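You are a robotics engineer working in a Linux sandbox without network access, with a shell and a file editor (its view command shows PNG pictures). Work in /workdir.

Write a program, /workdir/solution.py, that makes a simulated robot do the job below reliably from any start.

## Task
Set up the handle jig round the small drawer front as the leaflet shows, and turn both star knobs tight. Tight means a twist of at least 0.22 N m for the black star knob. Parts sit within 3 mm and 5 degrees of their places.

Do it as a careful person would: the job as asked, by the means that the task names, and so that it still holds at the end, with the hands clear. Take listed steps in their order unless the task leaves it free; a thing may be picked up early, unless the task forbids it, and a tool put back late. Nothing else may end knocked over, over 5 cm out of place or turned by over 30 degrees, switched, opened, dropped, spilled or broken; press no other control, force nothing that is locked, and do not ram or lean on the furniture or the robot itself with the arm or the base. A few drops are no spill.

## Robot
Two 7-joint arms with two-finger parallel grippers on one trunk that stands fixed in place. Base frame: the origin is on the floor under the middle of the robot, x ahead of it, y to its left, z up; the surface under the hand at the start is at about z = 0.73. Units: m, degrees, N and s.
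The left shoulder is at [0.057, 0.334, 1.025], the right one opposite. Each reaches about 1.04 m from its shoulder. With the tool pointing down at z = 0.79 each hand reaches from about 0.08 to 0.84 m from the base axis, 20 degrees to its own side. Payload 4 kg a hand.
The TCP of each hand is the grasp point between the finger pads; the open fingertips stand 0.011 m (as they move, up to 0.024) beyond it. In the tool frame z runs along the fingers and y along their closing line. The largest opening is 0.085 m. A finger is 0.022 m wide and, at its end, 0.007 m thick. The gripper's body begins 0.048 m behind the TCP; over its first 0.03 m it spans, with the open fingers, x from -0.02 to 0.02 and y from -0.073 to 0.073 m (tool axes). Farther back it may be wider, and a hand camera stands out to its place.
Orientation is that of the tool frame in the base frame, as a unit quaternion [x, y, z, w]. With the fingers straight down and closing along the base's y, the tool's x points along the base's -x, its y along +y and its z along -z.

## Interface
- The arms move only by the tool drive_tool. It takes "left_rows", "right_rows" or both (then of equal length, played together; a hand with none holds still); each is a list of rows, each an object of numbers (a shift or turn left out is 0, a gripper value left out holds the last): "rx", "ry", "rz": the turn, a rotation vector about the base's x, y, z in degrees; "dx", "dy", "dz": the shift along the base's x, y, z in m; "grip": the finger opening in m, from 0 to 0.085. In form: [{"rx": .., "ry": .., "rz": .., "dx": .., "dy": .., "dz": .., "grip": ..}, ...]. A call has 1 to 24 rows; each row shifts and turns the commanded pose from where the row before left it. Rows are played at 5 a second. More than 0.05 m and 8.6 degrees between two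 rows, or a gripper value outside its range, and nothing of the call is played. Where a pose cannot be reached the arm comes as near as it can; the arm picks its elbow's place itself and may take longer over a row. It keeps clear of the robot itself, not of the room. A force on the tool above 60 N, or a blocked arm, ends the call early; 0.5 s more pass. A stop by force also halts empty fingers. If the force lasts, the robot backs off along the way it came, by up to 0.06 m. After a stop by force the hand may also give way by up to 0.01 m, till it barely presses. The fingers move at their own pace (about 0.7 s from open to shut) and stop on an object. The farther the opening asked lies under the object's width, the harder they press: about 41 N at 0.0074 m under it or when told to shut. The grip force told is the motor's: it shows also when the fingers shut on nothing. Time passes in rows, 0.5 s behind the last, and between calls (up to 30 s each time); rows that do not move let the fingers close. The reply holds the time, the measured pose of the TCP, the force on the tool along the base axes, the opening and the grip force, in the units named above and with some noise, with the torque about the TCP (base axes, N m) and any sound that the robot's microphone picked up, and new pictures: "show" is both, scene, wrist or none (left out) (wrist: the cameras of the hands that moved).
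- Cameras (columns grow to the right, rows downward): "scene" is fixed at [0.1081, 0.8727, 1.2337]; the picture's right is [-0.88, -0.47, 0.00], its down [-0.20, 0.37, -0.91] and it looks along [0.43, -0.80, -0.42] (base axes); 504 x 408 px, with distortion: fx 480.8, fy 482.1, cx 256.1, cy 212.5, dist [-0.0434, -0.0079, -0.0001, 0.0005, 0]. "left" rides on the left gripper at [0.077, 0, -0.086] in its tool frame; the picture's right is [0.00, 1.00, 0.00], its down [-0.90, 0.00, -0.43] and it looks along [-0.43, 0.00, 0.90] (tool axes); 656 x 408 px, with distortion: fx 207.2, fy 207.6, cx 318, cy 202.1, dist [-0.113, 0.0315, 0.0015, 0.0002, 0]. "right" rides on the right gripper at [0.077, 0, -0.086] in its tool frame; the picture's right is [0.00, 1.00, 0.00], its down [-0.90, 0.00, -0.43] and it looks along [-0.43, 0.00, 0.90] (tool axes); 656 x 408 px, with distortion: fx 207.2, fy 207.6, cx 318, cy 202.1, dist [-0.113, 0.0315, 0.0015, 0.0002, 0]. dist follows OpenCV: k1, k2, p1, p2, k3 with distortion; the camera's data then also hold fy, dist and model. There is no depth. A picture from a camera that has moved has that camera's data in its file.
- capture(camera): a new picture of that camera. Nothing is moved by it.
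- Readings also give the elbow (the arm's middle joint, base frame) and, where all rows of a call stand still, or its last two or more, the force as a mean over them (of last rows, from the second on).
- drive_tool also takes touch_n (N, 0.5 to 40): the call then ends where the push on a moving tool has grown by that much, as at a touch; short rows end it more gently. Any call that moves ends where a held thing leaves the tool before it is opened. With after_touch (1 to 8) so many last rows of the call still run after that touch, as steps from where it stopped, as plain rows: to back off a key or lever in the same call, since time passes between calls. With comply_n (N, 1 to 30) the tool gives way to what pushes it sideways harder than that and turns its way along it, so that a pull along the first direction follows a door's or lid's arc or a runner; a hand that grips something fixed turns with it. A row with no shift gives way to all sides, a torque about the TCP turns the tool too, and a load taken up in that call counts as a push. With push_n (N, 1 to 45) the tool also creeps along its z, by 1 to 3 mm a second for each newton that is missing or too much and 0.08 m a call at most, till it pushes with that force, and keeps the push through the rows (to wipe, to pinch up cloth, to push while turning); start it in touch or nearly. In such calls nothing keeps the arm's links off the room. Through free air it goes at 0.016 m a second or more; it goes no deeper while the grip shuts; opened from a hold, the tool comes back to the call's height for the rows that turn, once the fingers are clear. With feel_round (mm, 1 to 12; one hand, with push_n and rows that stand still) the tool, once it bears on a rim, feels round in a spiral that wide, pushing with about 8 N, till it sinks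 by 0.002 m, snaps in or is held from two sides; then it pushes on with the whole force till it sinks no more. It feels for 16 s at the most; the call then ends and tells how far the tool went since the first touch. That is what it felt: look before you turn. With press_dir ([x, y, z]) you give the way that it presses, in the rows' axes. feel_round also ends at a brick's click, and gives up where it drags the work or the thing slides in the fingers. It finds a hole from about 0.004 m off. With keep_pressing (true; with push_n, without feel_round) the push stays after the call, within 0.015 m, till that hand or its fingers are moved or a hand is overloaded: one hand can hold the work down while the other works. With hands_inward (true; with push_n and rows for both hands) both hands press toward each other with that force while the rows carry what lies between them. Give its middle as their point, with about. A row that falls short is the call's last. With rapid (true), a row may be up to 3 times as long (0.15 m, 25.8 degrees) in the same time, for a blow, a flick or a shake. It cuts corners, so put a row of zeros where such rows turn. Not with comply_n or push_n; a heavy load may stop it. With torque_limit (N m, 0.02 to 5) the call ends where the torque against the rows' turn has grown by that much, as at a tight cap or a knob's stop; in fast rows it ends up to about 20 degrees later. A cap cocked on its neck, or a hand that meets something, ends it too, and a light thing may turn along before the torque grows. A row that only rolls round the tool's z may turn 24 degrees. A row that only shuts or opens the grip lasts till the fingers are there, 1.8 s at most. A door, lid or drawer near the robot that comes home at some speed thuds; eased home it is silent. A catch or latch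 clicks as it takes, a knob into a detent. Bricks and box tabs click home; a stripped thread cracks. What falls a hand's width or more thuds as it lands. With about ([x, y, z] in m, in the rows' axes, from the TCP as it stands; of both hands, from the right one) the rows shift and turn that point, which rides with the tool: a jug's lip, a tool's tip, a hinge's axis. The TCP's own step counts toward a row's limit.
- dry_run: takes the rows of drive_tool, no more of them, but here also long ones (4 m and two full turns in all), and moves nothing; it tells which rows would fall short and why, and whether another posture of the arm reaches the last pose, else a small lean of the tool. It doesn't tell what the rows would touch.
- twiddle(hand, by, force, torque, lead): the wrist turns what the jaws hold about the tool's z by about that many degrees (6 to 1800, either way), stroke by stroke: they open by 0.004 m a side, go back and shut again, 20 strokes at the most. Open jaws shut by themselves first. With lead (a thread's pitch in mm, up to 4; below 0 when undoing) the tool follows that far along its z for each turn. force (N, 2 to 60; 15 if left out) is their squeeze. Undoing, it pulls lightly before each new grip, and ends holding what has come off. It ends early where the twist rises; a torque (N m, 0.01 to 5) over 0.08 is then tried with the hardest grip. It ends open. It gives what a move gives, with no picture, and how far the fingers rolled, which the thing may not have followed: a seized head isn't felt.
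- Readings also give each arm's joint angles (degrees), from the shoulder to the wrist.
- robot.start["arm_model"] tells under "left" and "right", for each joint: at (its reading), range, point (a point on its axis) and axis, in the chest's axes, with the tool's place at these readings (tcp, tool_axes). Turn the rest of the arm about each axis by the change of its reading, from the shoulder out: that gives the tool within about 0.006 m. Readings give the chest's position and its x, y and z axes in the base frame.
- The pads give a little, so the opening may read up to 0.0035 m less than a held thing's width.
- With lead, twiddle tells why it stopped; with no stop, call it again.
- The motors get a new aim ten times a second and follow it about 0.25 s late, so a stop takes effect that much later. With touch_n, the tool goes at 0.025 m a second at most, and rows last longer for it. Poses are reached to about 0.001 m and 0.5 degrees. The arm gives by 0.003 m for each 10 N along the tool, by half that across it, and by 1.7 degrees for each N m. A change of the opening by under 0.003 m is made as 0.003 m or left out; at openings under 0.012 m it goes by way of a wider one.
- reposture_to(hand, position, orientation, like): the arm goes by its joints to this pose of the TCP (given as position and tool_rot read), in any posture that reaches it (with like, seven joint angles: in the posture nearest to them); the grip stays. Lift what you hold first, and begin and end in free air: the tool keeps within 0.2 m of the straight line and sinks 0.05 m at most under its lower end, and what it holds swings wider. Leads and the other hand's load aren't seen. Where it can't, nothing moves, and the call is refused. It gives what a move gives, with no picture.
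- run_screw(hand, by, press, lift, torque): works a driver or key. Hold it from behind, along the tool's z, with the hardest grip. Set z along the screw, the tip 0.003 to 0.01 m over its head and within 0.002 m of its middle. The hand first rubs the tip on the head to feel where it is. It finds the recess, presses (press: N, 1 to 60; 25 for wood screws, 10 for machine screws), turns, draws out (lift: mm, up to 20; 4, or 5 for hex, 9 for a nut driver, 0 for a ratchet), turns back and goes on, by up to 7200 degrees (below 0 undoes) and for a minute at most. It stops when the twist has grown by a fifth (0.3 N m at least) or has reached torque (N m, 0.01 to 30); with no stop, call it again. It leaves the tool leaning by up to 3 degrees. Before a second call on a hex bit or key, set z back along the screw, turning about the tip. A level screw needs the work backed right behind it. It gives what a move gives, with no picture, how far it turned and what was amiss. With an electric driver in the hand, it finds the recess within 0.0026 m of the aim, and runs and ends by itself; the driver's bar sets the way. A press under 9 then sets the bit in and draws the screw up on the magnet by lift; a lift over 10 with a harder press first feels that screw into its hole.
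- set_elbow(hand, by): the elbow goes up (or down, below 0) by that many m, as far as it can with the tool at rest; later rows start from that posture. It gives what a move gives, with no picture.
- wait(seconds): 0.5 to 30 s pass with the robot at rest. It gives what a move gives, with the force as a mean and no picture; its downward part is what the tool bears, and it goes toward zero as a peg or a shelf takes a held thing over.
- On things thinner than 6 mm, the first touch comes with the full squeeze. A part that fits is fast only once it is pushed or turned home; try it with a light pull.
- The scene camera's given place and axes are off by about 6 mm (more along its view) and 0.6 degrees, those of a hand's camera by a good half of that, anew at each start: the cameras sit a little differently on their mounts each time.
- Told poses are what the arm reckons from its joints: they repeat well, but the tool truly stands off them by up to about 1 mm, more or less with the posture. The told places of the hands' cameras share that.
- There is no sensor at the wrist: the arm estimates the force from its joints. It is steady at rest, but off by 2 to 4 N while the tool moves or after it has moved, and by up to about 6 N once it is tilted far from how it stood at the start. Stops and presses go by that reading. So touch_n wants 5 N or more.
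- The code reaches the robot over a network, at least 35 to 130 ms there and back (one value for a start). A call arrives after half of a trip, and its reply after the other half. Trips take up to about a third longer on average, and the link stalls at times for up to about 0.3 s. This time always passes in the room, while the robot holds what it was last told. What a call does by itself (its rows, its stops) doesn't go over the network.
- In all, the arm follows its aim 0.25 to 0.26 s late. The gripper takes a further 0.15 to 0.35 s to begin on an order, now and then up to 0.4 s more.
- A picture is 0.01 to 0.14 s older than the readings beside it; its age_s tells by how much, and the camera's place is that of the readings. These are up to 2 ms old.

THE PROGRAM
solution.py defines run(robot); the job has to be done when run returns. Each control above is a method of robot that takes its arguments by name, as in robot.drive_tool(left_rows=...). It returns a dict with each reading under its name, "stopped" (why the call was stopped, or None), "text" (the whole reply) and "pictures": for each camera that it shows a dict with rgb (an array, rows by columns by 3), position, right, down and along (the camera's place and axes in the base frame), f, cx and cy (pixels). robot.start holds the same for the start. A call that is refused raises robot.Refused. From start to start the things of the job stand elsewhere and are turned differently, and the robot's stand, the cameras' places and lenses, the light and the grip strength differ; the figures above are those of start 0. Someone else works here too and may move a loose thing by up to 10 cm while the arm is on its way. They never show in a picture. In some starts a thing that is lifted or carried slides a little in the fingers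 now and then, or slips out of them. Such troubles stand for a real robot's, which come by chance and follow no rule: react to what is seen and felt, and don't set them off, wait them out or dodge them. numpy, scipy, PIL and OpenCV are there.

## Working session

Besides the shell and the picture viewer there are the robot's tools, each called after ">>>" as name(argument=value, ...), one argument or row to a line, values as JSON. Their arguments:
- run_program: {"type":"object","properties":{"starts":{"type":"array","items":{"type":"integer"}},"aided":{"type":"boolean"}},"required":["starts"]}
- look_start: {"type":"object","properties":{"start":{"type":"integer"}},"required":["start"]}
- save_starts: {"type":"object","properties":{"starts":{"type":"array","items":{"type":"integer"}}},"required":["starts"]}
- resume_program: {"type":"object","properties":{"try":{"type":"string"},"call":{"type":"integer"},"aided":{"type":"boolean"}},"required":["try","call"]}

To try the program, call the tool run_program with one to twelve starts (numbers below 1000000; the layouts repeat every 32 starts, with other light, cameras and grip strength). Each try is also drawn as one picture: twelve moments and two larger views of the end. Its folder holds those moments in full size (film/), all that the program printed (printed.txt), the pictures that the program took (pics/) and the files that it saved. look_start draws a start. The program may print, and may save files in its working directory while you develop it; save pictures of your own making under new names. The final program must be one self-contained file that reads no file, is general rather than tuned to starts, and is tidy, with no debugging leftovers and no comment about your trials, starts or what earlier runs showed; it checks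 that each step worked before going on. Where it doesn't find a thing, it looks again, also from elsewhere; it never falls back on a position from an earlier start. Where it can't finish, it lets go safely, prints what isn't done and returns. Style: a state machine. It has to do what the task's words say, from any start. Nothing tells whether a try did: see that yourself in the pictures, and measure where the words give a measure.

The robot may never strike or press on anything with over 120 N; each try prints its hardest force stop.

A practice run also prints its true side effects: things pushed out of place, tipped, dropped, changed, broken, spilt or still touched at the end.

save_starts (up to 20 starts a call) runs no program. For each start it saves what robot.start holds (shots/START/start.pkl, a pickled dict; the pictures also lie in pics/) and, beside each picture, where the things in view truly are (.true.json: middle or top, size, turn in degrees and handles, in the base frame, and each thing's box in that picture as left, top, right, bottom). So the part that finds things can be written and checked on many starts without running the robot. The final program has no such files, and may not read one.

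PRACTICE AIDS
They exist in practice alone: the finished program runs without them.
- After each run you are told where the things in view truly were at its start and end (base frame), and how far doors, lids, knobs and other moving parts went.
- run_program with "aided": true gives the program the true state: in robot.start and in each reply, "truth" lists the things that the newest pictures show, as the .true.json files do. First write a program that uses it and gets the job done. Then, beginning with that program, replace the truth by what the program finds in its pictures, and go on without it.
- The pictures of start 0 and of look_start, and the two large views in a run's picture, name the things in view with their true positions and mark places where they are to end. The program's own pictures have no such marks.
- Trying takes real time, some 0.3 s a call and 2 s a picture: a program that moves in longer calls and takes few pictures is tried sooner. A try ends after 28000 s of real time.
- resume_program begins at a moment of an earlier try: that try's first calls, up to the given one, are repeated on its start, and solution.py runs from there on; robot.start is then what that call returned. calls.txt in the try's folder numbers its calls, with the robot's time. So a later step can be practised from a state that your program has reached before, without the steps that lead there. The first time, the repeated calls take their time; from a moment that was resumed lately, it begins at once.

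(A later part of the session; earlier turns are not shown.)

View /workdir/v/o.png

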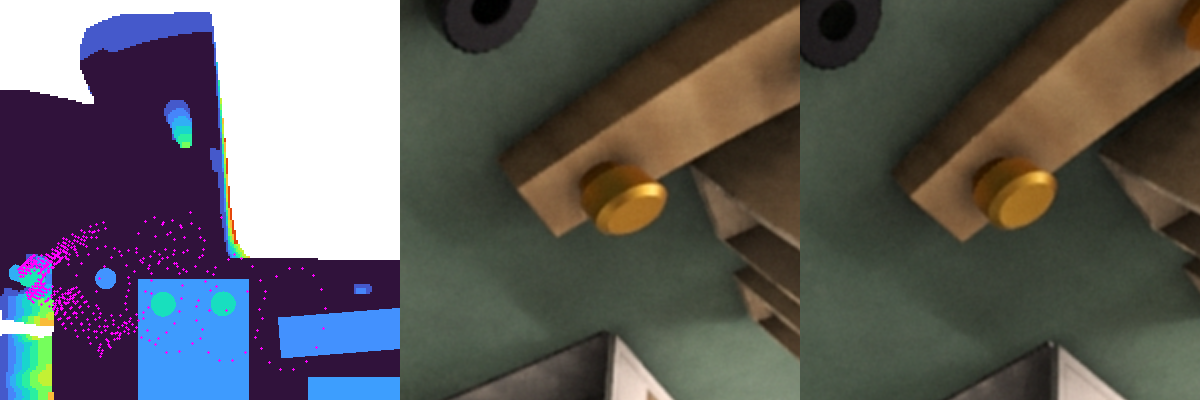

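```bash
cd /workdir && ls src dev && wc -l src/* && cat build.sh && cat src/10_geometry.py src/15_kit.py src/20_view.py
```

```text
dev:
aim.py
ba1.py
bench0.pkl
bench11.pkl
bench12.pkl
bench14.pkl
bench18.pkl
bench19.pkl
bench2.pkl
bench20.pkl
bench27.pkl
bench31.pkl
bench4.pkl
bench5.pkl
cal.py
cal0.pkl
cam.py
col.pkl
col.py
collect.py
det.pkl
det.py
dims.py
ds.py
ed.py
elb.py
gm.py
gm2.py
ground.pkl
hook.py
mot.py
mounts.pkl
pf.py
plansim.py
regm.py
rest.py
rr.py
scan.py
seg.sh
sheet.py
show.py
slides.py
sv.py
sw.py
t1.py
t2.py
t3.py
t4.py
t5.py
t6.py
t7.py
t8.py
t9.py
truth.py

src:
10_geometry.py
15_kit.py
20_view.py
30_fit.py
40_find.py
45_bench.py
50_hand.py
60_plan.py
70_job.py
   73 src/10_geometry.py
  150 src/15_kit.py
  121 src/20_view.py
  168 src/30_fit.py
  230 src/40_find.py
  152 src/45_bench.py
  140 src/50_hand.py
  281 src/60_plan.py
  411 src/70_job.py
 1726 total
#!/bin/bash
# usage: build.sh [final] | build.sh dev [RUN_DIR CALL STATE] 
cd /workdir
cat src/[0-9]*.py > solution.py
if [ "$1" = dev ]; then
  cat dev/hook.py >> solution.py
  if [ -n "$2" ]; then
    python - "$2" "$3" "$4" >> solution.py <<'PY'
import sys,pickle,base64
d=pickle.load(open(f'runs/{sys.argv[1]}/dev.pkl','rb'))['states']; n=int(sys.argv[2])
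k=[k for k in d if k[0]==n][-1]
print('RESUME =',(n,sys.argv[3] or k[1],base64.b85encode(d[k])))
PY
  fi
fi
if [ "$1" = dev ] && [ -n "$INJ" ]; then echo "_INJ.update($INJ); MOST_SETBACKS = 60" >> solution.py; fi
python -c "import ast;ast.parse(open('solution.py').read())" && wc solution.py
from dataclasses import dataclass
from functools import cache, cached_property
from itertools import islice, product

import cv2
import numpy as np
from scipy.spatial.transform import Rotation

MM = 0.001
UP = np.array([0.0, 0.0, 1.0])
FINGERS_DOWN = np.diag([-1.0, 1.0, -1.0])


# ---------------------------------------------------------------------------------------------- geometry

def unit(v):
    return v / (np.linalg.norm(v, axis=-1, keepdims=True) + 1e-12)


def pose(position=(0, 0, 0), rotation=np.eye(3)):
    T = np.eye(4)
    T[:3, :3], T[:3, 3] = rotation, position
    return T


def euler(yaw=0.0, pitch=0.0, roll=0.0):
    return Rotation.from_euler('ZYX', [yaw, pitch, roll], degrees=True).as_matrix()


def spin(rotation_vector):
    return cv2.Rodrigues(np.asarray(rotation_vector, float))[0]


def shifted(T, shift):
    return pose(T[:3, 3] + shift, T[:3, :3])


def apply(T, points):
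    return np.asarray(points) @ T[:3, :3].T + T[:3, 3]


def carried(poses, points):
    """The points as each of many poses carries them: [pose, point, axis]."""
    return np.einsum('nij,pj->npi', poses[:, :3, :3], points, optimize=True) + poses[:, None, :3, 3]


def inverse(T):
    return pose(-T[:3, :3].T @ T[:3, 3], T[:3, :3].T)


def between(T, other, share):
    turn = Rotation.from_matrix(other[:3, :3] @ T[:3, :3].T).as_rotvec()
    return pose(T[:3, 3] + share * (other - T)[:3, 3], spin(share * turn) @ T[:3, :3])


def angle_between(a, b):
    return np.degrees(np.arccos(np.clip(np.sum(unit(a) * unit(b), axis=-1), -1, 1)))


def turn_between(T, other):
    return np.degrees(Rotation.from_matrix(T[:3, :3].T @ other[:3, :3]).magnitude())


def tool_pose(position, yaw, pitch=0.0, roll=0.0):
    """Fingers down at zero angles; a positive pitch raises the hand's camera."""
    return pose(position, euler(yaw, pitch, roll) @ FINGERS_DOWN)


def tool_angles(T):
    """How a tool is leant from straight down (a rotation vector's x and y) and its yaw before that, in degrees."""
    lean = unit(np.cross(-UP, T[:3, 2])) * angle_between(-UP, T[:3, 2])
    level = spin(np.radians(-lean)) @ T[:3, :3] @ FINGERS_DOWN
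    return np.r_[lean[:2], np.degrees(np.arctan2(level[1, 0], level[0, 0]))]


# ---------------------------------------------------------------------------------------------- the kit (sizes in mm)

def circle(radius, x=0.0, y=0.0, lobes=0, swell=0.0, corners=32):
    turn = np.arange(corners) * 2 * np.pi / corners
    return (radius + swell * np.cos(lobes * turn))[:, None] * np.c_[-np.sin(turn), np.cos(turn)] + [x, y]


def rectangle(width, length):
    return np.array([[1, -1], [1, 1], [-1, 1], [-1, -1]]) * [width / 2, length / 2]


class Prism:
    """An outline drawn out along z: its corners, its bounding planes and points along its edges."""

    def __init__(self, outline, bottom, top, bevel=0.0, hole=False):
        outline, bottom, top, bevel = np.asarray(outline) * MM, bottom * MM, top * MM, bevel * MM
        ring = np.c_[outline, np.zeros(len(outline))]
        self.corners = np.vstack([ring + bottom * UP, ring + top * UP])
        sides = np.roll(ring, -1, axis=0) - ring
        outward = unit(np.cross(sides, UP))
        self.planes = np.vstack([outward, UP, -UP])
        self.offsets = (self.corners @ self.planes.T).max(axis=0)
        outward = -outward if hole else outward
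        edges = []
        for index, (corner, side, normal) in enumerate(zip(ring, sides, outward)):
            count = int(np.clip(np.linalg.norm(side) / 0.003, 1, 24))
            for share in (np.arange(count) + 0.5) / count:
                for level, face in ((top, UP), (bottom, -UP)):
                    point = corner + share * side + level * UP - 0.3 * bevel * (face + normal)
                    edges.append(np.r_[point, unit(side), face, normal, hole])
            if not hole:
                for level in np.arange(bottom + 0.002, top - 0.0015, 0.0025):
                    edges.append(np.r_[corner + level * UP, UP, outward[index - 1], normal, hole])
        self.edges = np.array(edges)

    def crossing(self, eye, points):
        """Where the lines from an eye through points enter it, as shares of the way; inf if they miss it."""
        rate = (points - eye) @ self.planes.T
        share = (self.offsets - 0.0002 - self.planes @ eye) / np.where(np.abs(rate) < 1e-12, 1e-12, rate)
        enter = np.where(rate < 0, share, -np.inf).max(axis=1)
        return np.where(enter < np.where(rate >= 0, share, np.inf).min(axis=1), enter, np.inf)


class Kind:
    """A sort of thing. Its frame lies in its middle, z up as it sits in the jig, y along its length.

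    rests: the angles about y at which it can lie still; fold: its symmetry about z (0 if round);
    flips: whether it is the same upside down; depth: how far below its top the fingertips take it;
    drop: from how far above its seat it may be let go.
    """

    def __init__(self, name, material, prisms, holes=(), rests=(0,), fold=0, flips=False, depth=0.0, drop=0.0):
        self.name, self.material, self.prisms = name, material, prisms
        self.rests, self.fold, self.flips, self.depth, self.drop = rests, fold, flips, depth * MM, drop * MM
        self.corners = np.vstack([prism.corners for prism in prisms])
        self.size = np.ptp(self.corners, axis=0)
        self.radius = np.linalg.norm(self.corners, axis=1).max()
        self.long = self.size[1] > 0.1
        self.across = np.eye(3)[0 if self.long else 1]
        self.width = self.size @ self.across
        self.edges = np.vstack([prism.edges for prism in (*prisms, *holes)])
        self.edge_owner = np.concatenate([np.full(len(prism.edges), n) for n, prism in enumerate((*prisms, *holes))])

    def bottom(self, T):
        return apply(T, self.corners)[:, 2].min()

    def twins(self, T, like=None):
        """The poses that look the same as this one. Those of a round thing begin with x upward, or as in another pose."""
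        if self.fold == 0:
            first = (UP if like is None else like[:3, 0]) @ T[:3, :3]
            T = T @ pose(rotation=euler(np.degrees(np.arctan2(first[1], first[0]))))
        count = self.fold or 24
        return np.array([T @ pose(rotation=euler(360 * n / count, over)) for n in range(count) for over in (0, 180)[:1 + self.flips]])


def bore(radius, half_height, x=0.0, y=0.0):
    return Prism(circle(radius, x, y, corners=16), -half_height, half_height, hole=True)


def bush(name, material, bore_radius):
    return Kind(name, material, [Prism(circle(10.2), -0.5, 11.5, 0.5), Prism(circle(6.6), -11.5, -0.5, 0.5)],
                [bore(bore_radius, 11.5)], rests=(0, 180, 90), depth=9.5)


DOG_HOLES = [(38.5, -54.5), (38.5, 54.5), (0, -95.5), (0, 95.5)]
FENCE_X, DOWELS, STUDS, BUSH_PITCH = -38.5, (-45, 45), (-125, 125), 32
KNOB_RUN = 6.6 * MM

BASE = Kind('base', 'wood', [Prism(rectangle(144, 300), -12, 12)],
            [bore(8.9, 12, x, y) for x, y in DOG_HOLES] + [bore(5.9, 12, FENCE_X, y) for y in DOWELS]
            + [bore(3.5, 12, x, y) for x in (-56, 56) for y in (-135, 135)], fold=1)
RACK = Kind('rack', 'wood', [Prism(rectangle(110, 260), -12, 12)], fold=2)
STAND = Kind('fence stand', 'wood', [Prism(rectangle(30, 150), -8.5, 8.5)], [bore(5.9, 8.5, 0, y) for y in DOWELS], fold=2)
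STUD = Kind('stud', 'silver', [Prism(circle(4), -21.5, 21.5)])
DOG = Kind('brass dog', 'brass', [Prism(circle(10), 1.2, 16.8, 1.2), Prism(circle(7.6), -16.8, 1.2, 1)],
           rests=(0, 180, 83), depth=12.5)
FENCE = Kind('fence', 'beech', [Prism(rectangle(20, 140), -2.5, 15.5)]
             + [Prism(circle(4.7, 0, y, corners=16), -15.5, -2.5, 1) for y in DOWELS], rests=(0, 180, 90), fold=2, depth=13)
FRONT = Kind('drawer front', 'beech', [Prism(rectangle(56, 170), -9, 9)], rests=(0, 90), fold=2, flips=True, depth=6, drop=8)
SPACER = Kind('spacer block', 'brown', [Prism(rectangle(32, 32), -9.5, 9.5, 1)], [bore(4.7, 9.5)],
              rests=(0, 90), fold=4, flips=True, depth=14)
BAR = Kind('guide bar', 'red', [Prism(rectangle(40, 290), -6, 6, 1)],
           [bore(4.5, 6, 0, y) for y in STUDS] + [bore(7.4, 6, 0, n * BUSH_PITCH) for n in range(-2, 3)], fold=2, depth=10, drop=3)
BLACK_BUSH = bush('black bush', 'black', 4)
SILVER_BUSH = bush('silver bush', 'silver', 2.3)
WASHER = Kind('washer', 'silver', [Prism(circle(12), -2, 2, 0.5)], [bore(4.8, 2)], flips=True, depth=5, drop=6)
KNOB = Kind('star knob', 'black', [Prism(circle(18.5, lobes=5, swell=1.7, corners=40), -3, 10.5, 1.5), Prism(circle(9.3), -10.5, -3)],
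            [bore(4.3, 10.5)], rests=(0, 180, 90), fold=5, depth=13)


class Body:
    """A thing in the room, and how well the pictures bore it out."""

    def __init__(self, kind, T, score=0.0):
        self.kind, self.T, self.score = kind, T, score

    @property
    def position(self):
        return self.T[:3, 3]

    @property
    def upright(self):
        return self.T[2, 2] > 0.8 or (self.kind.flips and self.T[2, 2] < -0.8)


class Slot:
    """A place in the jig: the leaflet's step, the thing's pose in the base's frame, and how far it slides in.

    aim: how far off its middle the thing is put, within its play, to leave room for the drawer front.
    seen: the pose, also in the base's frame, in which the thing has been seen to sit there.
    """

    def __init__(self, step, kind, place, travel, aim=(0, 0)):
        self.step, self.kind, self.local, self.travel = step, kind, pose(np.array(place) * MM), travel * MM
        self.aim, self.seen = np.r_[aim, 0] * MM, None

    def fits(self, seen):
        """Whether a pose in the base's frame lies within 3 mm and 5 degrees of this place."""
        turned = angle_between(seen[:3, 2], UP) if self.kind.fold in (0, 5) else turn_between(seen, self.local)
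        return np.linalg.norm(seen[:3, 3] - self.local[:3, 3]) < 0.003 and turned < 5


def leaflet():
    return ([Slot(2, DOG, (x, y, 10.8), 18, (0.4, 0) if x else (0, np.sign(y) * 0.4)) for x, y in DOG_HOLES]
            + [Slot(3, FENCE, (FENCE_X, 0, 14.5), 13, (-0.4, 0)), Slot(4, FRONT, (0, 0, 21), 18)]
            + [Slot(5, SPACER, (0, y, 21.5), 43) for y in STUDS] + [Slot(6, BAR, (0, 0, 37), 24)]
            + [Slot(7, SILVER_BUSH if n else BLACK_BUSH, (0, n * BUSH_PITCH, 43.5), 11) for n in (0, -2, 2)]
            + [Slot(8, WASHER, (0, y, 45), 12) for y in STUDS] + [Slot(9, KNOB, (0, y, 64.1), 1.4) for y in STUDS])


# ---------------------------------------------------------------------------------------------- pictures

def tip_reach(gap):
    """How far the fingertips stand beyond the TCP at an opening."""
    return np.interp(gap, [0.02, 0.03, 0.04, 0.056, 0.066, 0.085], [0.0241, 0.0235, 0.0221, 0.0196, 0.0173, 0.0107])


def finger_sections(gap):
    """One finger from its tip back to the palm, as sections: half width, inner y, outer y, z (tool axes)."""
    inner, tip = gap / 2, tip_reach(gap)
    return np.array([[0.011, inner, inner + 0.008, tip], [0.011, inner, inner + 0.011, tip - 0.006],
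                     [0.011, inner, inner + 0.015, tip - 0.036], [0.0195, inner, inner + 0.016, tip - 0.039],
                     [0.0195, inner, inner + 0.032, tip - 0.046], [0.02, 0.0, max(inner + 0.032, 0.062), -0.064],
                     [0.038, 0.0, 0.055 + 0.2 * gap, -0.075]])


def ramp(value, zero, one):
    return np.clip((value - zero) / (one - zero), 0, 1)


def table_colour(rgb):
    """The usual colour of the green table top in a picture."""
    pixels = rgb[:rgb.shape[0] // 2].reshape(-1, 3).astype(float)
    red, green, blue = pixels.T
    greenish = (green > 1.12 * red) & (green > 0.95 * blue) & (green > 30)
    return np.median(pixels[greenish], axis=0) if greenish.sum() > 3000 else np.full(3, np.nan)


def materials(rgb, table):
    """How much each pixel looks like each material (0..255), judged by its colour beside that of the table."""
    tint = np.log((cv2.GaussianBlur(rgb.astype(np.float32), (0, 0), 0.7) + 3) / (table + 3).astype(np.float32))
    light = tint[..., 1]
    red, blue = tint[..., 0] - light, tint[..., 2] - light

    def near(first, last, spread):
        (r0, b0), (r1, b1) = first, last
        share = np.clip(((red - r0) * (r1 - r0) + (blue - b0) * (b1 - b0)) / ((r1 - r0) ** 2 + (b1 - b0) ** 2), 0, 1)
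        return ramp(np.hypot(red - r0 - share * (r1 - r0), blue - b0 - share * (b1 - b0)), 1.5 * spread, 0.5 * spread)

    scores = {
        'table': ramp(red - 0.25 * np.minimum(-blue, 0.2), 0.13, 0.07) * ramp(blue, -0.3, -0.2) * ramp(blue, 0.17, 0.11)
        * ramp(light, -1.5, -1.1),
        'shadow': ramp(light, -0.9, -1.2) * ramp(red, 0.3, 0.2),
        'brass': ramp(-blue - 0.8 * np.maximum(red - 0.45, 0), 0.38, 0.58) * ramp(light, -1.2, -0.8),
        'silver': np.maximum(near((0.17, 0.13), (0.23, 0.19), 0.085) * ramp(light, -0.55, -0.25), ramp(rgb.min(axis=2), 225.0, 240.0)),
        'black': near((0.16, 0.13), (0.25, 0.22), 0.12) * ramp(light, -0.15, -0.45),
        'brown': near((0.38, 0.1), (0.72, -0.25), 0.13) * ramp(light, 0.45, 0.2),
        'wood': near((0.3, 0.0), (0.52, -0.26), 0.12) * ramp(light, -0.3, 0.1),
        'red': ramp(red + 1.5 * np.clip(blue, -0.4, 0.15), 0.6, 0.85)}
    scores['beech'] = scores['wood'] * ramp(red - 0.5 * blue, 0.33, 0.45)
    return {name: (255 * score).astype(np.uint8) for name, score in scores.items()}


class View:
    """One picture of a hand's camera, with the corrections known for that camera."""

    def __init__(self, picture, hand, tool, gap):
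        self.rgb = np.ascontiguousarray(picture['rgb'], np.uint8)
        self.hand, self.told_tool, self.gap = hand, tool, gap
        self.told = pose(picture['position'], np.array([picture['right'], picture['down'], picture['along']]).T)
        self.focal = np.array([picture['f'], picture.get('fy', picture['f'])])
        self.centre = np.array([picture['cx'], picture['cy']])
        self.dist = np.array(picture.get('dist', np.zeros(5)), float)
        self.mask_mount = self.mask = None

    @property
    def tool(self):
        return shifted(self.told_tool, self.hand.offset)

    @property
    def camera(self):
        return shifted(self.told, self.hand.offset) @ self.hand.mount

    @cached_property
    def material(self):
        return materials(self.rgb, self.hand.table_colour)

    @property
    def clear(self):
        """255 where the picture shows the room, 0 where it shows the hand itself or is too near its rim."""
        if self.mask_mount is not self.hand.mount:
            covered = np.zeros(self.rgb.shape[:2], np.uint8)
            sections = finger_sections(self.gap)
            for side in (-1, 1):
                rims = [[(x, side * y, z) for x in (-half, half) for y in (inner, outer)] for half, inner, outer, z in sections]
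                for near, far in zip(rims, rims[1:]):
                    fill_hull(covered, self.project(apply(self.tool, near + far)))
            covered = cv2.dilate(covered, np.ones((3, 3)), iterations=1 if self.hand.calibrated else 14)
            covered[:3], covered[-45:], covered[:, :3], covered[:, -3:] = 1, 1, 1, 1
            self.mask_mount, self.mask = self.hand.mount, np.where(covered, 0, 255).astype(np.uint8)
        return self.mask

    def pixels(self, local):
        """Pixel places of points in the camera's frame; far outside the picture for points it cannot see."""
        depth = np.maximum(local[..., 2], 1e-4)
        x, y = local[..., 0] / depth, local[..., 1] / depth
        k1, k2, p1, p2, k3 = self.dist.tolist()
        r2 = np.minimum(x * x + y * y, 9.0)
        radial = 1 + r2 * (k1 + r2 * (k2 + r2 * k3))
        u = x * radial + 2 * p1 * x * y + p2 * (r2 + 2 * x * x)
        v = y * radial + p1 * (r2 + 2 * y * y) + 2 * p2 * x * y
        return np.stack([u * float(self.focal[0]) + float(self.centre[0]),
                         v * float(self.focal[1]) + float(self.centre[1])], axis=-1)

    def project(self, points):
        return self.pixels(apply(inverse(self.camera), points))

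    def sees(self, points):
        return sample(self.clear, self.project(np.reshape(points, (1, -1, 3))))[0] > 250


def sample(image, pixels):
    """An image's values at a 2-d array of pixel places; zero outside it."""
    return cv2.remap(image, np.clip(pixels, -9, 9999).astype(np.float32), None, cv2.INTER_LINEAR)


def fill_hull(image, points, value=1):
    hull = cv2.convexHull(np.round(np.clip(points, -2000, 3000) * 8).astype(np.int32))
    cv2.fillConvexPoly(image, hull, value, shift=3)
```

```bash
cd /workdir && cat src/30_fit.py src/40_find.py
```

```text
# ---------------------------------------------------------------------------------------------- fitting things to pictures

CONTRAST = np.array([[2.0, 0.0, 0.33], [-2.0, -1.5, 0.34], [0.0, 1.5, 0.33]], np.float32)


def hidden(eye, points, bodies):
    """Which points lie behind one of these bodies."""
    behind = np.zeros(len(points), bool)
    way = points - eye
    for body in bodies:
        share = np.clip(way @ (body.position - eye) / np.sum(way * way, axis=1), 0, 1)
        if np.any(np.linalg.norm(eye + share[:, None] * way - body.position, axis=1) < body.kind.radius):
            back = inverse(body.T)
            for prism in body.kind.prisms:
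                behind |= prism.crossing(apply(back, eye), apply(back, points)) < 0.995
    return behind


def visible_edges(kind, T, view, others):
    """Edge points of a thing that a picture should show: points, outward directions, which are outline, which holes."""
    eye = apply(inverse(T), view.camera[:3, 3])
    point, tangent, first, second, hole = np.split(kind.edges, [3, 6, 9, 12], axis=1)
    hole, sight = hole[:, 0] > 0, unit(eye - point)
    facing_first, facing_second = np.sum(sight * first, axis=1), np.sum(sight * second, axis=1)
    rim, shows_first, shows_second = tangent[:, 2] == 0, facing_first > 0, facing_second > 0
    outline = ~hole & (shows_first != shows_second)
    crease = ~hole & rim & (facing_first > 0.15) & (facing_second > 0.15) & (kind.material not in ('black', 'silver'))
    if kind.material == 'silver':
        # Bright steel mirrors the table in its sides: only the faces that look upward stand out.
        shows_first, shows_second = shows_first & (first @ T[2, :3] > 0.2), shows_second & (second @ T[2, :3] > 0.2)
        outline = ~hole & (shows_first != shows_second) & (rim | outline)
    chosen = np.flatnonzero(outline | crease | (hole & shows_first & (facing_first > 0.45)))
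    seen, outline = np.ones(len(chosen), bool), outline[chosen]
    for number, prism in enumerate(kind.prisms if len(kind.prisms) > 1 else ()):
        share = np.where(kind.edge_owner[chosen] == number, np.inf, prism.crossing(eye, point[chosen]))
        seen &= share > 0.999
        outline &= np.isinf(share)
    world = apply(T, point[chosen])
    if len(chosen):
        seen &= view.sees(world) & ~hidden(view.camera[:3, 3], world, others)
    chosen = chosen[seen]
    outward = unit(np.cross(sight[chosen], tangent[chosen]))
    away = np.where(shows_first[chosen, None], second[chosen], first[chosen])
    outward *= np.sign(np.sum(outward * away, axis=1))[:, None]
    return world[seen], tangent[chosen] @ T[:3, :3].T, outward @ T[:3, :3].T, outline[seen], hole[chosen]


class Trace:
    """The edges of a thing as found in one picture, searched for within some pixels of where they should be."""

    def __init__(self, kind, T, view, reach, others=()):
        self.view = view
        self.points, tangent, outward, self.outline, hole = visible_edges(kind, T, view, others)
        count, self.worth = len(self.points), np.where(self.outline, 1.0, 0.6)
        self.weight, self.miss, self.slope = np.zeros(count), np.zeros(count), np.zeros((count, 3))
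        if count == 0:
            return
        pixel = view.project(self.points)
        motion = (view.project(self.points[:, None] + 1e-5 * np.eye(3)) - pixel[:, None]) / 1e-5
        normal = unit(np.einsum('ni,nij->nj', tangent, motion))[:, ::-1] * [1, -1]
        normal *= np.sign(np.einsum('ni,nij,nj->n', outward, motion, normal))[:, None]
        self.slope = np.einsum('nij,nj->ni', motion, normal)
        offsets = np.arange(-reach - 3, reach + 3.1, 0.5)
        line = pixel[:, None] + offsets[:, None] * normal[:, None]
        beside = 0.7 * normal[:, None, ::-1] * [1, -1]
        colour = sum(sample(view.rgb, line + n * beside).astype(np.float32) for n in (-1, 0, 1)) / 3
        step = (colour[:, 4:] + colour[:, 3:-1] - colour[:, 1:-3] - colour[:, :-4]) / 2
        steepness = np.linalg.norm(step @ CONTRAST, axis=2)
        steepness = np.where(hole[:, None], np.maximum(-step.mean(axis=2), 0), steepness)
        contrast = (steepness / (colour[:, 2:-2].mean(axis=2) + 25))[:, 4:-4]
        own = sample(view.material[kind.material], line) / 255.0
        inside, outside = (own[:, :-12] + own[:, 2:-10]) / 2, (own[:, 10:-2] + own[:, 12:]) / 2
        quality = ramp(contrast, 0.015, 0.16) ** 0.7 * (0.25 + 0.75 * inside)
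        quality *= np.where(self.outline[:, None], 1 - 0.6 * outside, 1) * (sample(view.clear, line)[:, 6:-6] > 250)
        before, here, after = steepness[:, 3:-5], steepness[:, 4:-4], steepness[:, 5:-3]
        quality *= (here >= before) & (here > after)
        merit = quality * (1 + contrast) * np.exp(-0.5 * (offsets[6:-6] / (0.8 * reach)) ** 2)
        best = np.arange(count), merit.argmax(axis=1)
        bend = np.minimum(before[best] - 2 * here[best] + after[best], -1e-6)
        self.miss = offsets[6:-6][best[1]] + 0.25 * np.clip((before[best] - after[best]) / bend, -1, 1)
        self.weight = quality[best] * self.worth

    def jacobian(self, T):
        """How the misses answer to a shift of the thing and a turn about its middle."""
        return np.c_[self.slope, np.cross(self.points - T[:3, 3], self.slope)]


def robust(weight, miss, reach):
    return weight / (1 + (miss / (0.25 * reach)) ** 2) / (0.3 * reach) ** 2


def fit(kind, T, views, slack, others=(), reaches=(6, 4, 3, 2, 2), axes=np.eye(3)):
    """The pose near T that suits the pictures best. slack: how far it may be off (mm and degrees, along axes)."""
    frame = np.kron(np.eye(2), axes)
    stiffness = frame @ np.diag((np.asarray(slack) * np.repeat([MM, np.pi / 180], 3)) ** -2.0) @ frame.T
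    moved = np.zeros(6)
    for reach in reaches:
        traces = [Trace(kind, T, view, reach, others) for view in views]
        jacobian = np.vstack([trace.jacobian(T) for trace in traces])
        miss, weight = (np.concatenate([getattr(trace, name) for trace in traces]) for name in ('miss', 'weight'))
        step = np.zeros(6)
        for _ in range(4):
            weighted = jacobian.T * robust(weight, miss - jacobian @ step, reach)
            step = np.linalg.solve(weighted @ jacobian + stiffness, weighted @ miss - stiffness @ moved)
        moved += step
        T = pose(T[:3, 3] + step[:3], spin(step[3:]) @ T[:3, :3])
    return T


def edge_match(kind, T, views, others=()):
    """The share of a thing's edges that the pictures bear out."""
    traces = [Trace(kind, T, view, 2, others) for view in views]
    found = sum(np.sum(np.minimum(2 * trace.weight, trace.worth) * np.exp(-0.5 * (trace.miss / 0.8) ** 2)) for trace in traces)
    return found / (sum(trace.worth.sum() for trace in traces) + 10)


def area_match(kind, T, views, others=()):
    """How well a thing's own colour fills its shape in the pictures, and keeps out of the rim round it (-1..1)."""
    inside, outside = [], []
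    for view in views:
        shapes = [apply(T, prism.corners) for prism in kind.prisms]
        if kind.material == 'silver':
            shapes = [corners[np.argsort(corners[:, 2])[len(corners) // 2:]] for corners in shapes]
        shapes = [view.project(corners) for corners in shapes]
        low = np.clip(np.vstack(shapes).min(axis=0) - 5, 0, view.rgb.shape[1::-1]).astype(int)
        high = np.clip(np.vstack(shapes).max(axis=0) + 6, 0, view.rgb.shape[1::-1]).astype(int)
        if np.any(high <= low):
            continue
        window = slice(low[1], high[1]), slice(low[0], high[0])
        own, clear = view.material[kind.material][window], view.clear[window].copy()
        covered = np.zeros_like(clear)
        for shape in shapes:
            fill_hull(covered, shape - low)
        inside.append(own[(covered > 0) & (clear > 0)])
        outside.append(own[(cv2.dilate(covered, np.ones((7, 7))) > covered) & (clear > 0)])
    inside, outside = (np.concatenate([*values, np.zeros(5)]).mean() / 255 for values in (inside, outside))
    return inside - outside


def calibrate(hand, base, views, others=()):
    """Fits the base's pose and the way that a hand's camera sits on its mount. Returns the pose as that hand sees it."""
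    stiffness = np.diag(np.r_[0.02, 0.02, 0.0005, 0.001, 0.001, 0.1, np.full(3, 0.005), np.full(3, 0.01)] ** -2.0)
    moved = np.zeros(12)
    for reach in (10, 8, 6, 4, 3, 2, 2, 2):
        traces = [Trace(BASE, base, view, reach, others) for view in views]
        step = np.zeros(12)
        wobbles = [np.zeros(3) for _ in traces]
        for _ in range(4):
            matrix, vector, parts = stiffness.copy(), -stiffness @ moved, []
            for trace, wobble in zip(traces, wobbles):
                camera = trace.view.camera
                turned = np.c_[trace.slope, np.cross(trace.points - camera[:3, 3], trace.slope)]
                jacobian = np.c_[trace.jacobian(base), -turned @ np.kron(np.eye(2), camera[:3, :3])]
                weight = robust(trace.weight, trace.miss - jacobian @ step - trace.slope @ wobble, reach)
                # The arm stands a little off its told pose, differently in each posture.
                absorb = np.linalg.solve(trace.slope.T * weight @ trace.slope + np.eye(3) / 0.0003 ** 2, trace.slope.T * weight)
                weighted = jacobian.T * weight - jacobian.T * weight @ trace.slope @ absorb
                matrix, vector = matrix + weighted @ jacobian, vector + weighted @ trace.miss
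                parts.append((absorb, trace.miss, jacobian))
            step = np.linalg.solve(matrix, vector)
            wobbles = [absorb @ (miss - jacobian @ step) for absorb, miss, jacobian in parts]
        moved += step
        base = pose(base[:3, 3] + step[:3], spin(step[3:6]) @ base[:3, :3])
        hand.mount = hand.mount @ pose(step[6:9], spin(step[9:]))
    hand.calibrated = True
    return base


# ---------------------------------------------------------------------------------------------- finding things

TABLE_Z, TALL = 0.730, 1.5
CELL = 0.002
MAP_ORIGIN, MAP_SHAPE = np.array([0.16, -0.68]), (440, 680)
ROBOT_SIDE = 56
SURE, LIKELY = 0.6, 0.42


def lay_out(views, pictures, z):
    """Lays one grey picture of each view on the map at a height: their mean (0..1), with near, steep views counting most."""
    total, weights = np.zeros((2, *MAP_SHAPE), np.float32)
    for view, picture in zip(views, pictures):
        eye = view.camera[:3, 3]
        low, high = (np.clip((eye[:2] + way * (eye[2] - z) - MAP_ORIGIN) // (4 * CELL), 0, np.array(MAP_SHAPE) // 4).astype(int)
                     for way in (-1.5, 1.5))
        x, y = np.meshgrid(*[MAP_ORIGIN[n] + CELL * (4 * np.arange(low[n], high[n]) + 1.5) for n in (0, 1)], indexing='ij')
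        points = np.dstack([x, y, np.full_like(x, z)])
        distance = np.linalg.norm(points - eye, axis=-1)
        pixels, weight = (cv2.resize(coarse.astype(np.float32), None, fx=4, fy=4) for coarse in
                          (view.project(points), ramp((eye[2] - z) / distance, 0.55, 1) / distance ** 2))
        window = slice(4 * low[0], 4 * high[0]), slice(4 * low[1], 4 * high[1])
        weights[window] += weight * sample(view.clear, pixels)
        total[window] += weight * sample(np.minimum(picture, view.clear), pixels)
    return total / (weights + 300)


def footprint(kind, T, origin=MAP_ORIGIN, shape=MAP_SHAPE):
    covered = np.zeros(shape, np.uint8)
    for prism in kind.prisms:
        fill_hull(covered, ((apply(T, prism.corners)[:, :2] - origin) / CELL)[:, ::-1])
    return covered


def grown(mask, cells):
    return cv2.dilate(mask, cv2.getStructuringElement(cv2.MORPH_ELLIPSE, (2 * cells + 1,) * 2))


def resting(kind, place, heading, rest, support):
    T = pose(rotation=euler(heading, rest))
    return shifted(T, np.r_[place[:2], support - kind.bottom(T)])


def settled(kind, T):
    """A pose made level, and put down on the table, where it is near enough to that to be so."""
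    for rest in (*kind.rests, *(180 - rest for rest in kind.rests if kind.flips)):
        upward = euler(0, rest)[2] * (np.sign(T[2, 0]) * -1 if rest % 180 and kind.fold in (2, 4) else 1)
        if rest % 180 and kind.fold in (0, 5):
            upward = np.r_[unit(T[2, :2]) * np.sin(np.radians(rest)), np.cos(np.radians(rest))]
        if angle_between(T[:3, :3] @ upward, UP) < (2 if kind.long else 5):
            T = pose(T[:3, 3], spin(np.cross(T[:3, :3] @ upward, UP)) @ T[:3, :3])
            break
    gap = TABLE_Z - kind.bottom(T)
    return shifted(T, gap * UP) if gap > -0.0025 else T


def sightings(kind, rest, support, views, taken):
    """Where the map of a thing's colour best shows its shape, if it rests in that way at that height: rough bodies."""
    level = support + 1.6 * resting(kind, (0, 0), 0, rest, 0)[2, 3]
    plan = lay_out(views, [view.material[kind.material] for view in views], level) * (taken == 0)
    half = int(kind.radius / CELL) + 5
    span = 180 if rest else 360 / max(kind.fold, 2) if kind.fold else 1
    best, best_heading = np.zeros((2, *MAP_SHAPE), np.float32)
    for heading in np.linspace(0, span, int(np.ceil(span / np.clip(np.degrees(0.006 / kind.radius), 3, 20))), endpoint=False):
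        inner = footprint(kind, pose(rotation=euler(heading, rest)), -half * CELL, (2 * half + 1,) * 2).astype(np.float32)
        ring = grown(inner, 4) - grown(inner, 1)
        answer = cv2.filter2D(plan, -1, inner / inner.sum() - 0.8 * ring / ring.sum(), borderType=cv2.BORDER_CONSTANT)
        best_heading[answer > best] = heading
        best = np.maximum(best, answer)
    while best.max() > 0.12:
        cell = np.unravel_index(best.argmax(), MAP_SHAPE)
        T = resting(kind, MAP_ORIGIN + CELL * np.array(cell), best_heading[cell], rest, support)
        yield Body(kind, T, best[cell])
        best[grown(footprint(kind, T), 3) > 0] = 0


def best_views(views, point, count):
    near = sorted((view for view in views if view.sees(point)[0]), key=lambda view: np.linalg.norm(view.camera[:3, 3] - point))
    return near[:count]


def likeness(kind, T, views, others):
    return 0.7 * edge_match(kind, T, views, others) + 0.3 * area_match(kind, T, views, others)


def identify(kind, rough, views, others):
    """Fits a thing near a rough pose, trying it either way up or either way round. Returns the best as a body."""
    views, best = best_views(views, rough[:3, 3], 6), Body(kind, rough)
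    guesses = [rough]
    if rough[2, 2] < 0.7:
        guesses = [pose(rough[:3, 3], euler(turn) @ rough[:3, :3]) for turn in ((0, 180) if kind.long else range(0, 360, 30))]
    elif 180 in kind.rests or kind.fold == 1:
        guesses.append(rough @ pose(rotation=euler(180) if kind.fold == 1 else euler(0, 180)))
    for guess in guesses if views else ():
        T = fit(kind, guess, views, [8, 8, 1.5, 1, 1, 15], others)
        score = likeness(kind, T, views, others)
        if 180 in kind.rests and not kind.long:
            score -= 0.2 * ramp(abs(T[2, 3] - guess[2, 3]), 0.0015, 0.008)
        if score > best.score:
            best = Body(kind, settled(kind, T), score)
    return best


def tumbles(kind, rough):
    """Poses at the place of a rough one that are tilted in every way."""
    most = 180 if 180 in kind.rests else 90
    if kind.long:
        turns = [euler(roll=end) @ euler(0, side) for end in range(-18, 19, 9) for side in np.arange(-most, most, 22.5)]
    else:
        turns = [euler(bearing, tilt) @ euler(turn) for tilt in range(0, most + 1, 30)
                 for bearing in np.linspace(0, 360, max(1, round(12 * np.sin(np.radians(tilt)))), endpoint=False)
                 for turn in np.arange(0, 360 / kind.fold if kind.fold else 1, 36)]
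    return [rough @ pose(rotation=turn) for turn in turns]


def identify_tumbled(kind, rough, views, others):
    """Fits a thing near a rough pose, however it may lean. Returns the best as a body."""
    views, poses = best_views(views, rough[:3, 3], 7), tumbles(kind, rough)
    if len(views) < 2:
        return Body(kind, rough)

    def merit(T, seen_in):
        return likeness(kind, T, seen_in, others) - 0.3 * ramp(TABLE_Z - kind.bottom(T), 0.002, 0.008)

    for seen_in, reaches, keep in ((views[:3], (10 if kind.long else 7, 5, 3), 6), (views, (5, 4, 3, 2, 2), 1)):
        poses = [fit(kind, T, seen_in, [6, 6, 6, 12, 12, 12], others, reaches) for T in poses]
        poses = sorted(poses, key=lambda T: -merit(T, seen_in))[:keep]
    return Body(kind, settled(kind, poses[0]), merit(poses[0], views))


def overlap(body, other):
    """Whether the core of one body lies inside another."""
    core = np.outer([-0.3, 0, 0.3], [0, body.kind.size[1], 0]) + 0.1 * body.kind.size[2] * UP
    core = apply(inverse(other.T) @ body.T, core)
    return any(np.all(core @ prism.planes.T < prism.offsets, axis=1).any() for prism in other.kind.prisms)


def best_of(candidates, count, known, least_score):
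    """Up to so many of the candidates that show best and do not lie in each other or in known bodies."""
    found = []
    for body in sorted(candidates, key=lambda body: -body.score):
        if body.score > least_score and len(found) < count and not any(overlap(body, other) for other in known + found):
            found.append(body)
    return found


class Search:
    """The search for things of one kind besides those that are known. clearing: where nothing else stands on the map."""

    def __init__(self, kind, views, known, clearing):
        self.kind, self.views, self.known, self.clearing = kind, views, known, clearing
        self.taken = np.zeros(MAP_SHAPE, np.uint8)
        self.taken[:ROBOT_SIDE - 5] = 1
        for body in known:
            if body.kind.material == kind.material or (body.kind in (RACK, STAND) and kind.material == 'beech'):
                self.taken |= grown(footprint(body.kind, body.T), 1)

    def stands_free(self, body):
        inner = footprint(body.kind, body.T)
        return self.clearing[grown(inner, 7) > grown(inner, 3)].mean() > 0.45

    def spots(self, rest, support, count):
        found = islice(sightings(self.kind, rest, TABLE_Z + support * MM, self.views, self.taken), 30)
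        return list(islice(filter(self.stands_free, found), count))

    def resting(self, count):
        """Candidates that lie level, on the table or on other things; the search ends once enough are sure."""
        kind, candidates = self.kind, []
        supports = {WASHER: (34, 0, 24, 42, 55), BAR: (6, 24, 42, 55)}.get(kind, (0, 24, 12, 42, 55) if kind.depth else (0,))
        for support, rest in product(supports, [rest for rest in kind.rests if rest != 180]):
            if len(best_of(candidates, count, self.known, SURE)) < count:
                candidates += [identify(kind, rough.T, self.views, self.known) for rough in self.spots(rest, support, count + 3)]
        return candidates

    def tumbled(self, count):
        """Candidates that may lean on other things in any way."""
        places = []
        for rough in sorted((rough for support in range(0, 66, 8) for rough in self.spots(0, support, count + 2)),
                            key=lambda rough: -rough.score):
            if all(np.linalg.norm((rough.T - T)[:2, 3]) > 0.015 or abs((rough.T - T)[2, 3]) > 0.012 for T in places):
                places.append(rough.T)
        return [identify_tumbled(self.kind, T, self.views, self.known) for T in places[:count + 3]]


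def find_base(views):
    """The base, as well as it can be told before the cameras are calibrated; None if it is not seen."""
    spots = islice(sightings(BASE, 0, TABLE_Z, views, np.zeros(MAP_SHAPE)), 1)
    guesses = [rough.T @ pose(rotation=euler(turn)) for rough in spots for turn in (0, 180)]
    near = best_views(views, guesses[0][:3, 3], 8) if guesses else []
    scores = [np.mean([likeness(BASE, fit(BASE, T, [view], [8, 8, 3, 1, 1, 3], reaches=(10, 6, 4, 2)), [view], ()) for view in near])
              for T in guesses if near]
    return Body(BASE, guesses[int(np.argmax(scores))], max(scores)) if scores and max(scores) > 0.5 else None


def fit_held(kind, T, view, slack):
    """The pose of a part between the fingers, and how well it shows. slack: mm across the pads and along the fingers."""
    loose = kind is KNOB
    T = fit(kind, T, [view], [slack[0], 2 if loose else 0.7, slack[1], 0.3, 0.3, 8 if loose else 1], axes=view.tool[:3, :3])
    return T, likeness(kind, T, [view], ())


def explained(view, bodies):
    """255 where a picture shows the table, deep shadow or one of these bodies."""
    known = np.zeros(view.rgb.shape[:2], np.uint8)
    for body in bodies:
        for prism in body.kind.prisms:
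            corners = apply(inverse(view.camera) @ body.T, prism.corners)
            if corners[:, 2].min() > 0.01:
                fill_hull(known, view.pixels(corners), 255)
    return np.maximum(np.maximum(grown(known, 3), view.material['table']), view.material['shadow'])


def open_table(views, bodies):
    """Where nothing but these bodies stands on the table."""
    return lay_out(views, [explained(view, bodies) for view in views], TABLE_Z + 0.004) > 0.35


def ground_map(views, bodies):
    """How high the things other than these bodies may stand on the table: the lowest level seen to be empty."""
    empty = [explained(view, bodies) for view in views]
    height = np.full(MAP_SHAPE, TALL, np.float32)
    for z in TABLE_Z + np.array([100, 80, 66, 54, 44, 36, 28, 20, 12]) * MM:
        height[lay_out(views, empty, z) > 0.1] = z
    height[open_table(views, bodies)] = TABLE_Z
    height = cv2.morphologyEx(height, cv2.MORPH_OPEN, np.ones((3, 3)))
    height[cv2.morphologyEx((height == TALL).astype(np.uint8), cv2.MORPH_CLOSE, np.ones((13, 13))) > 0] = TALL
    height[:ROBOT_SIDE] = TABLE_Z
    return height
```

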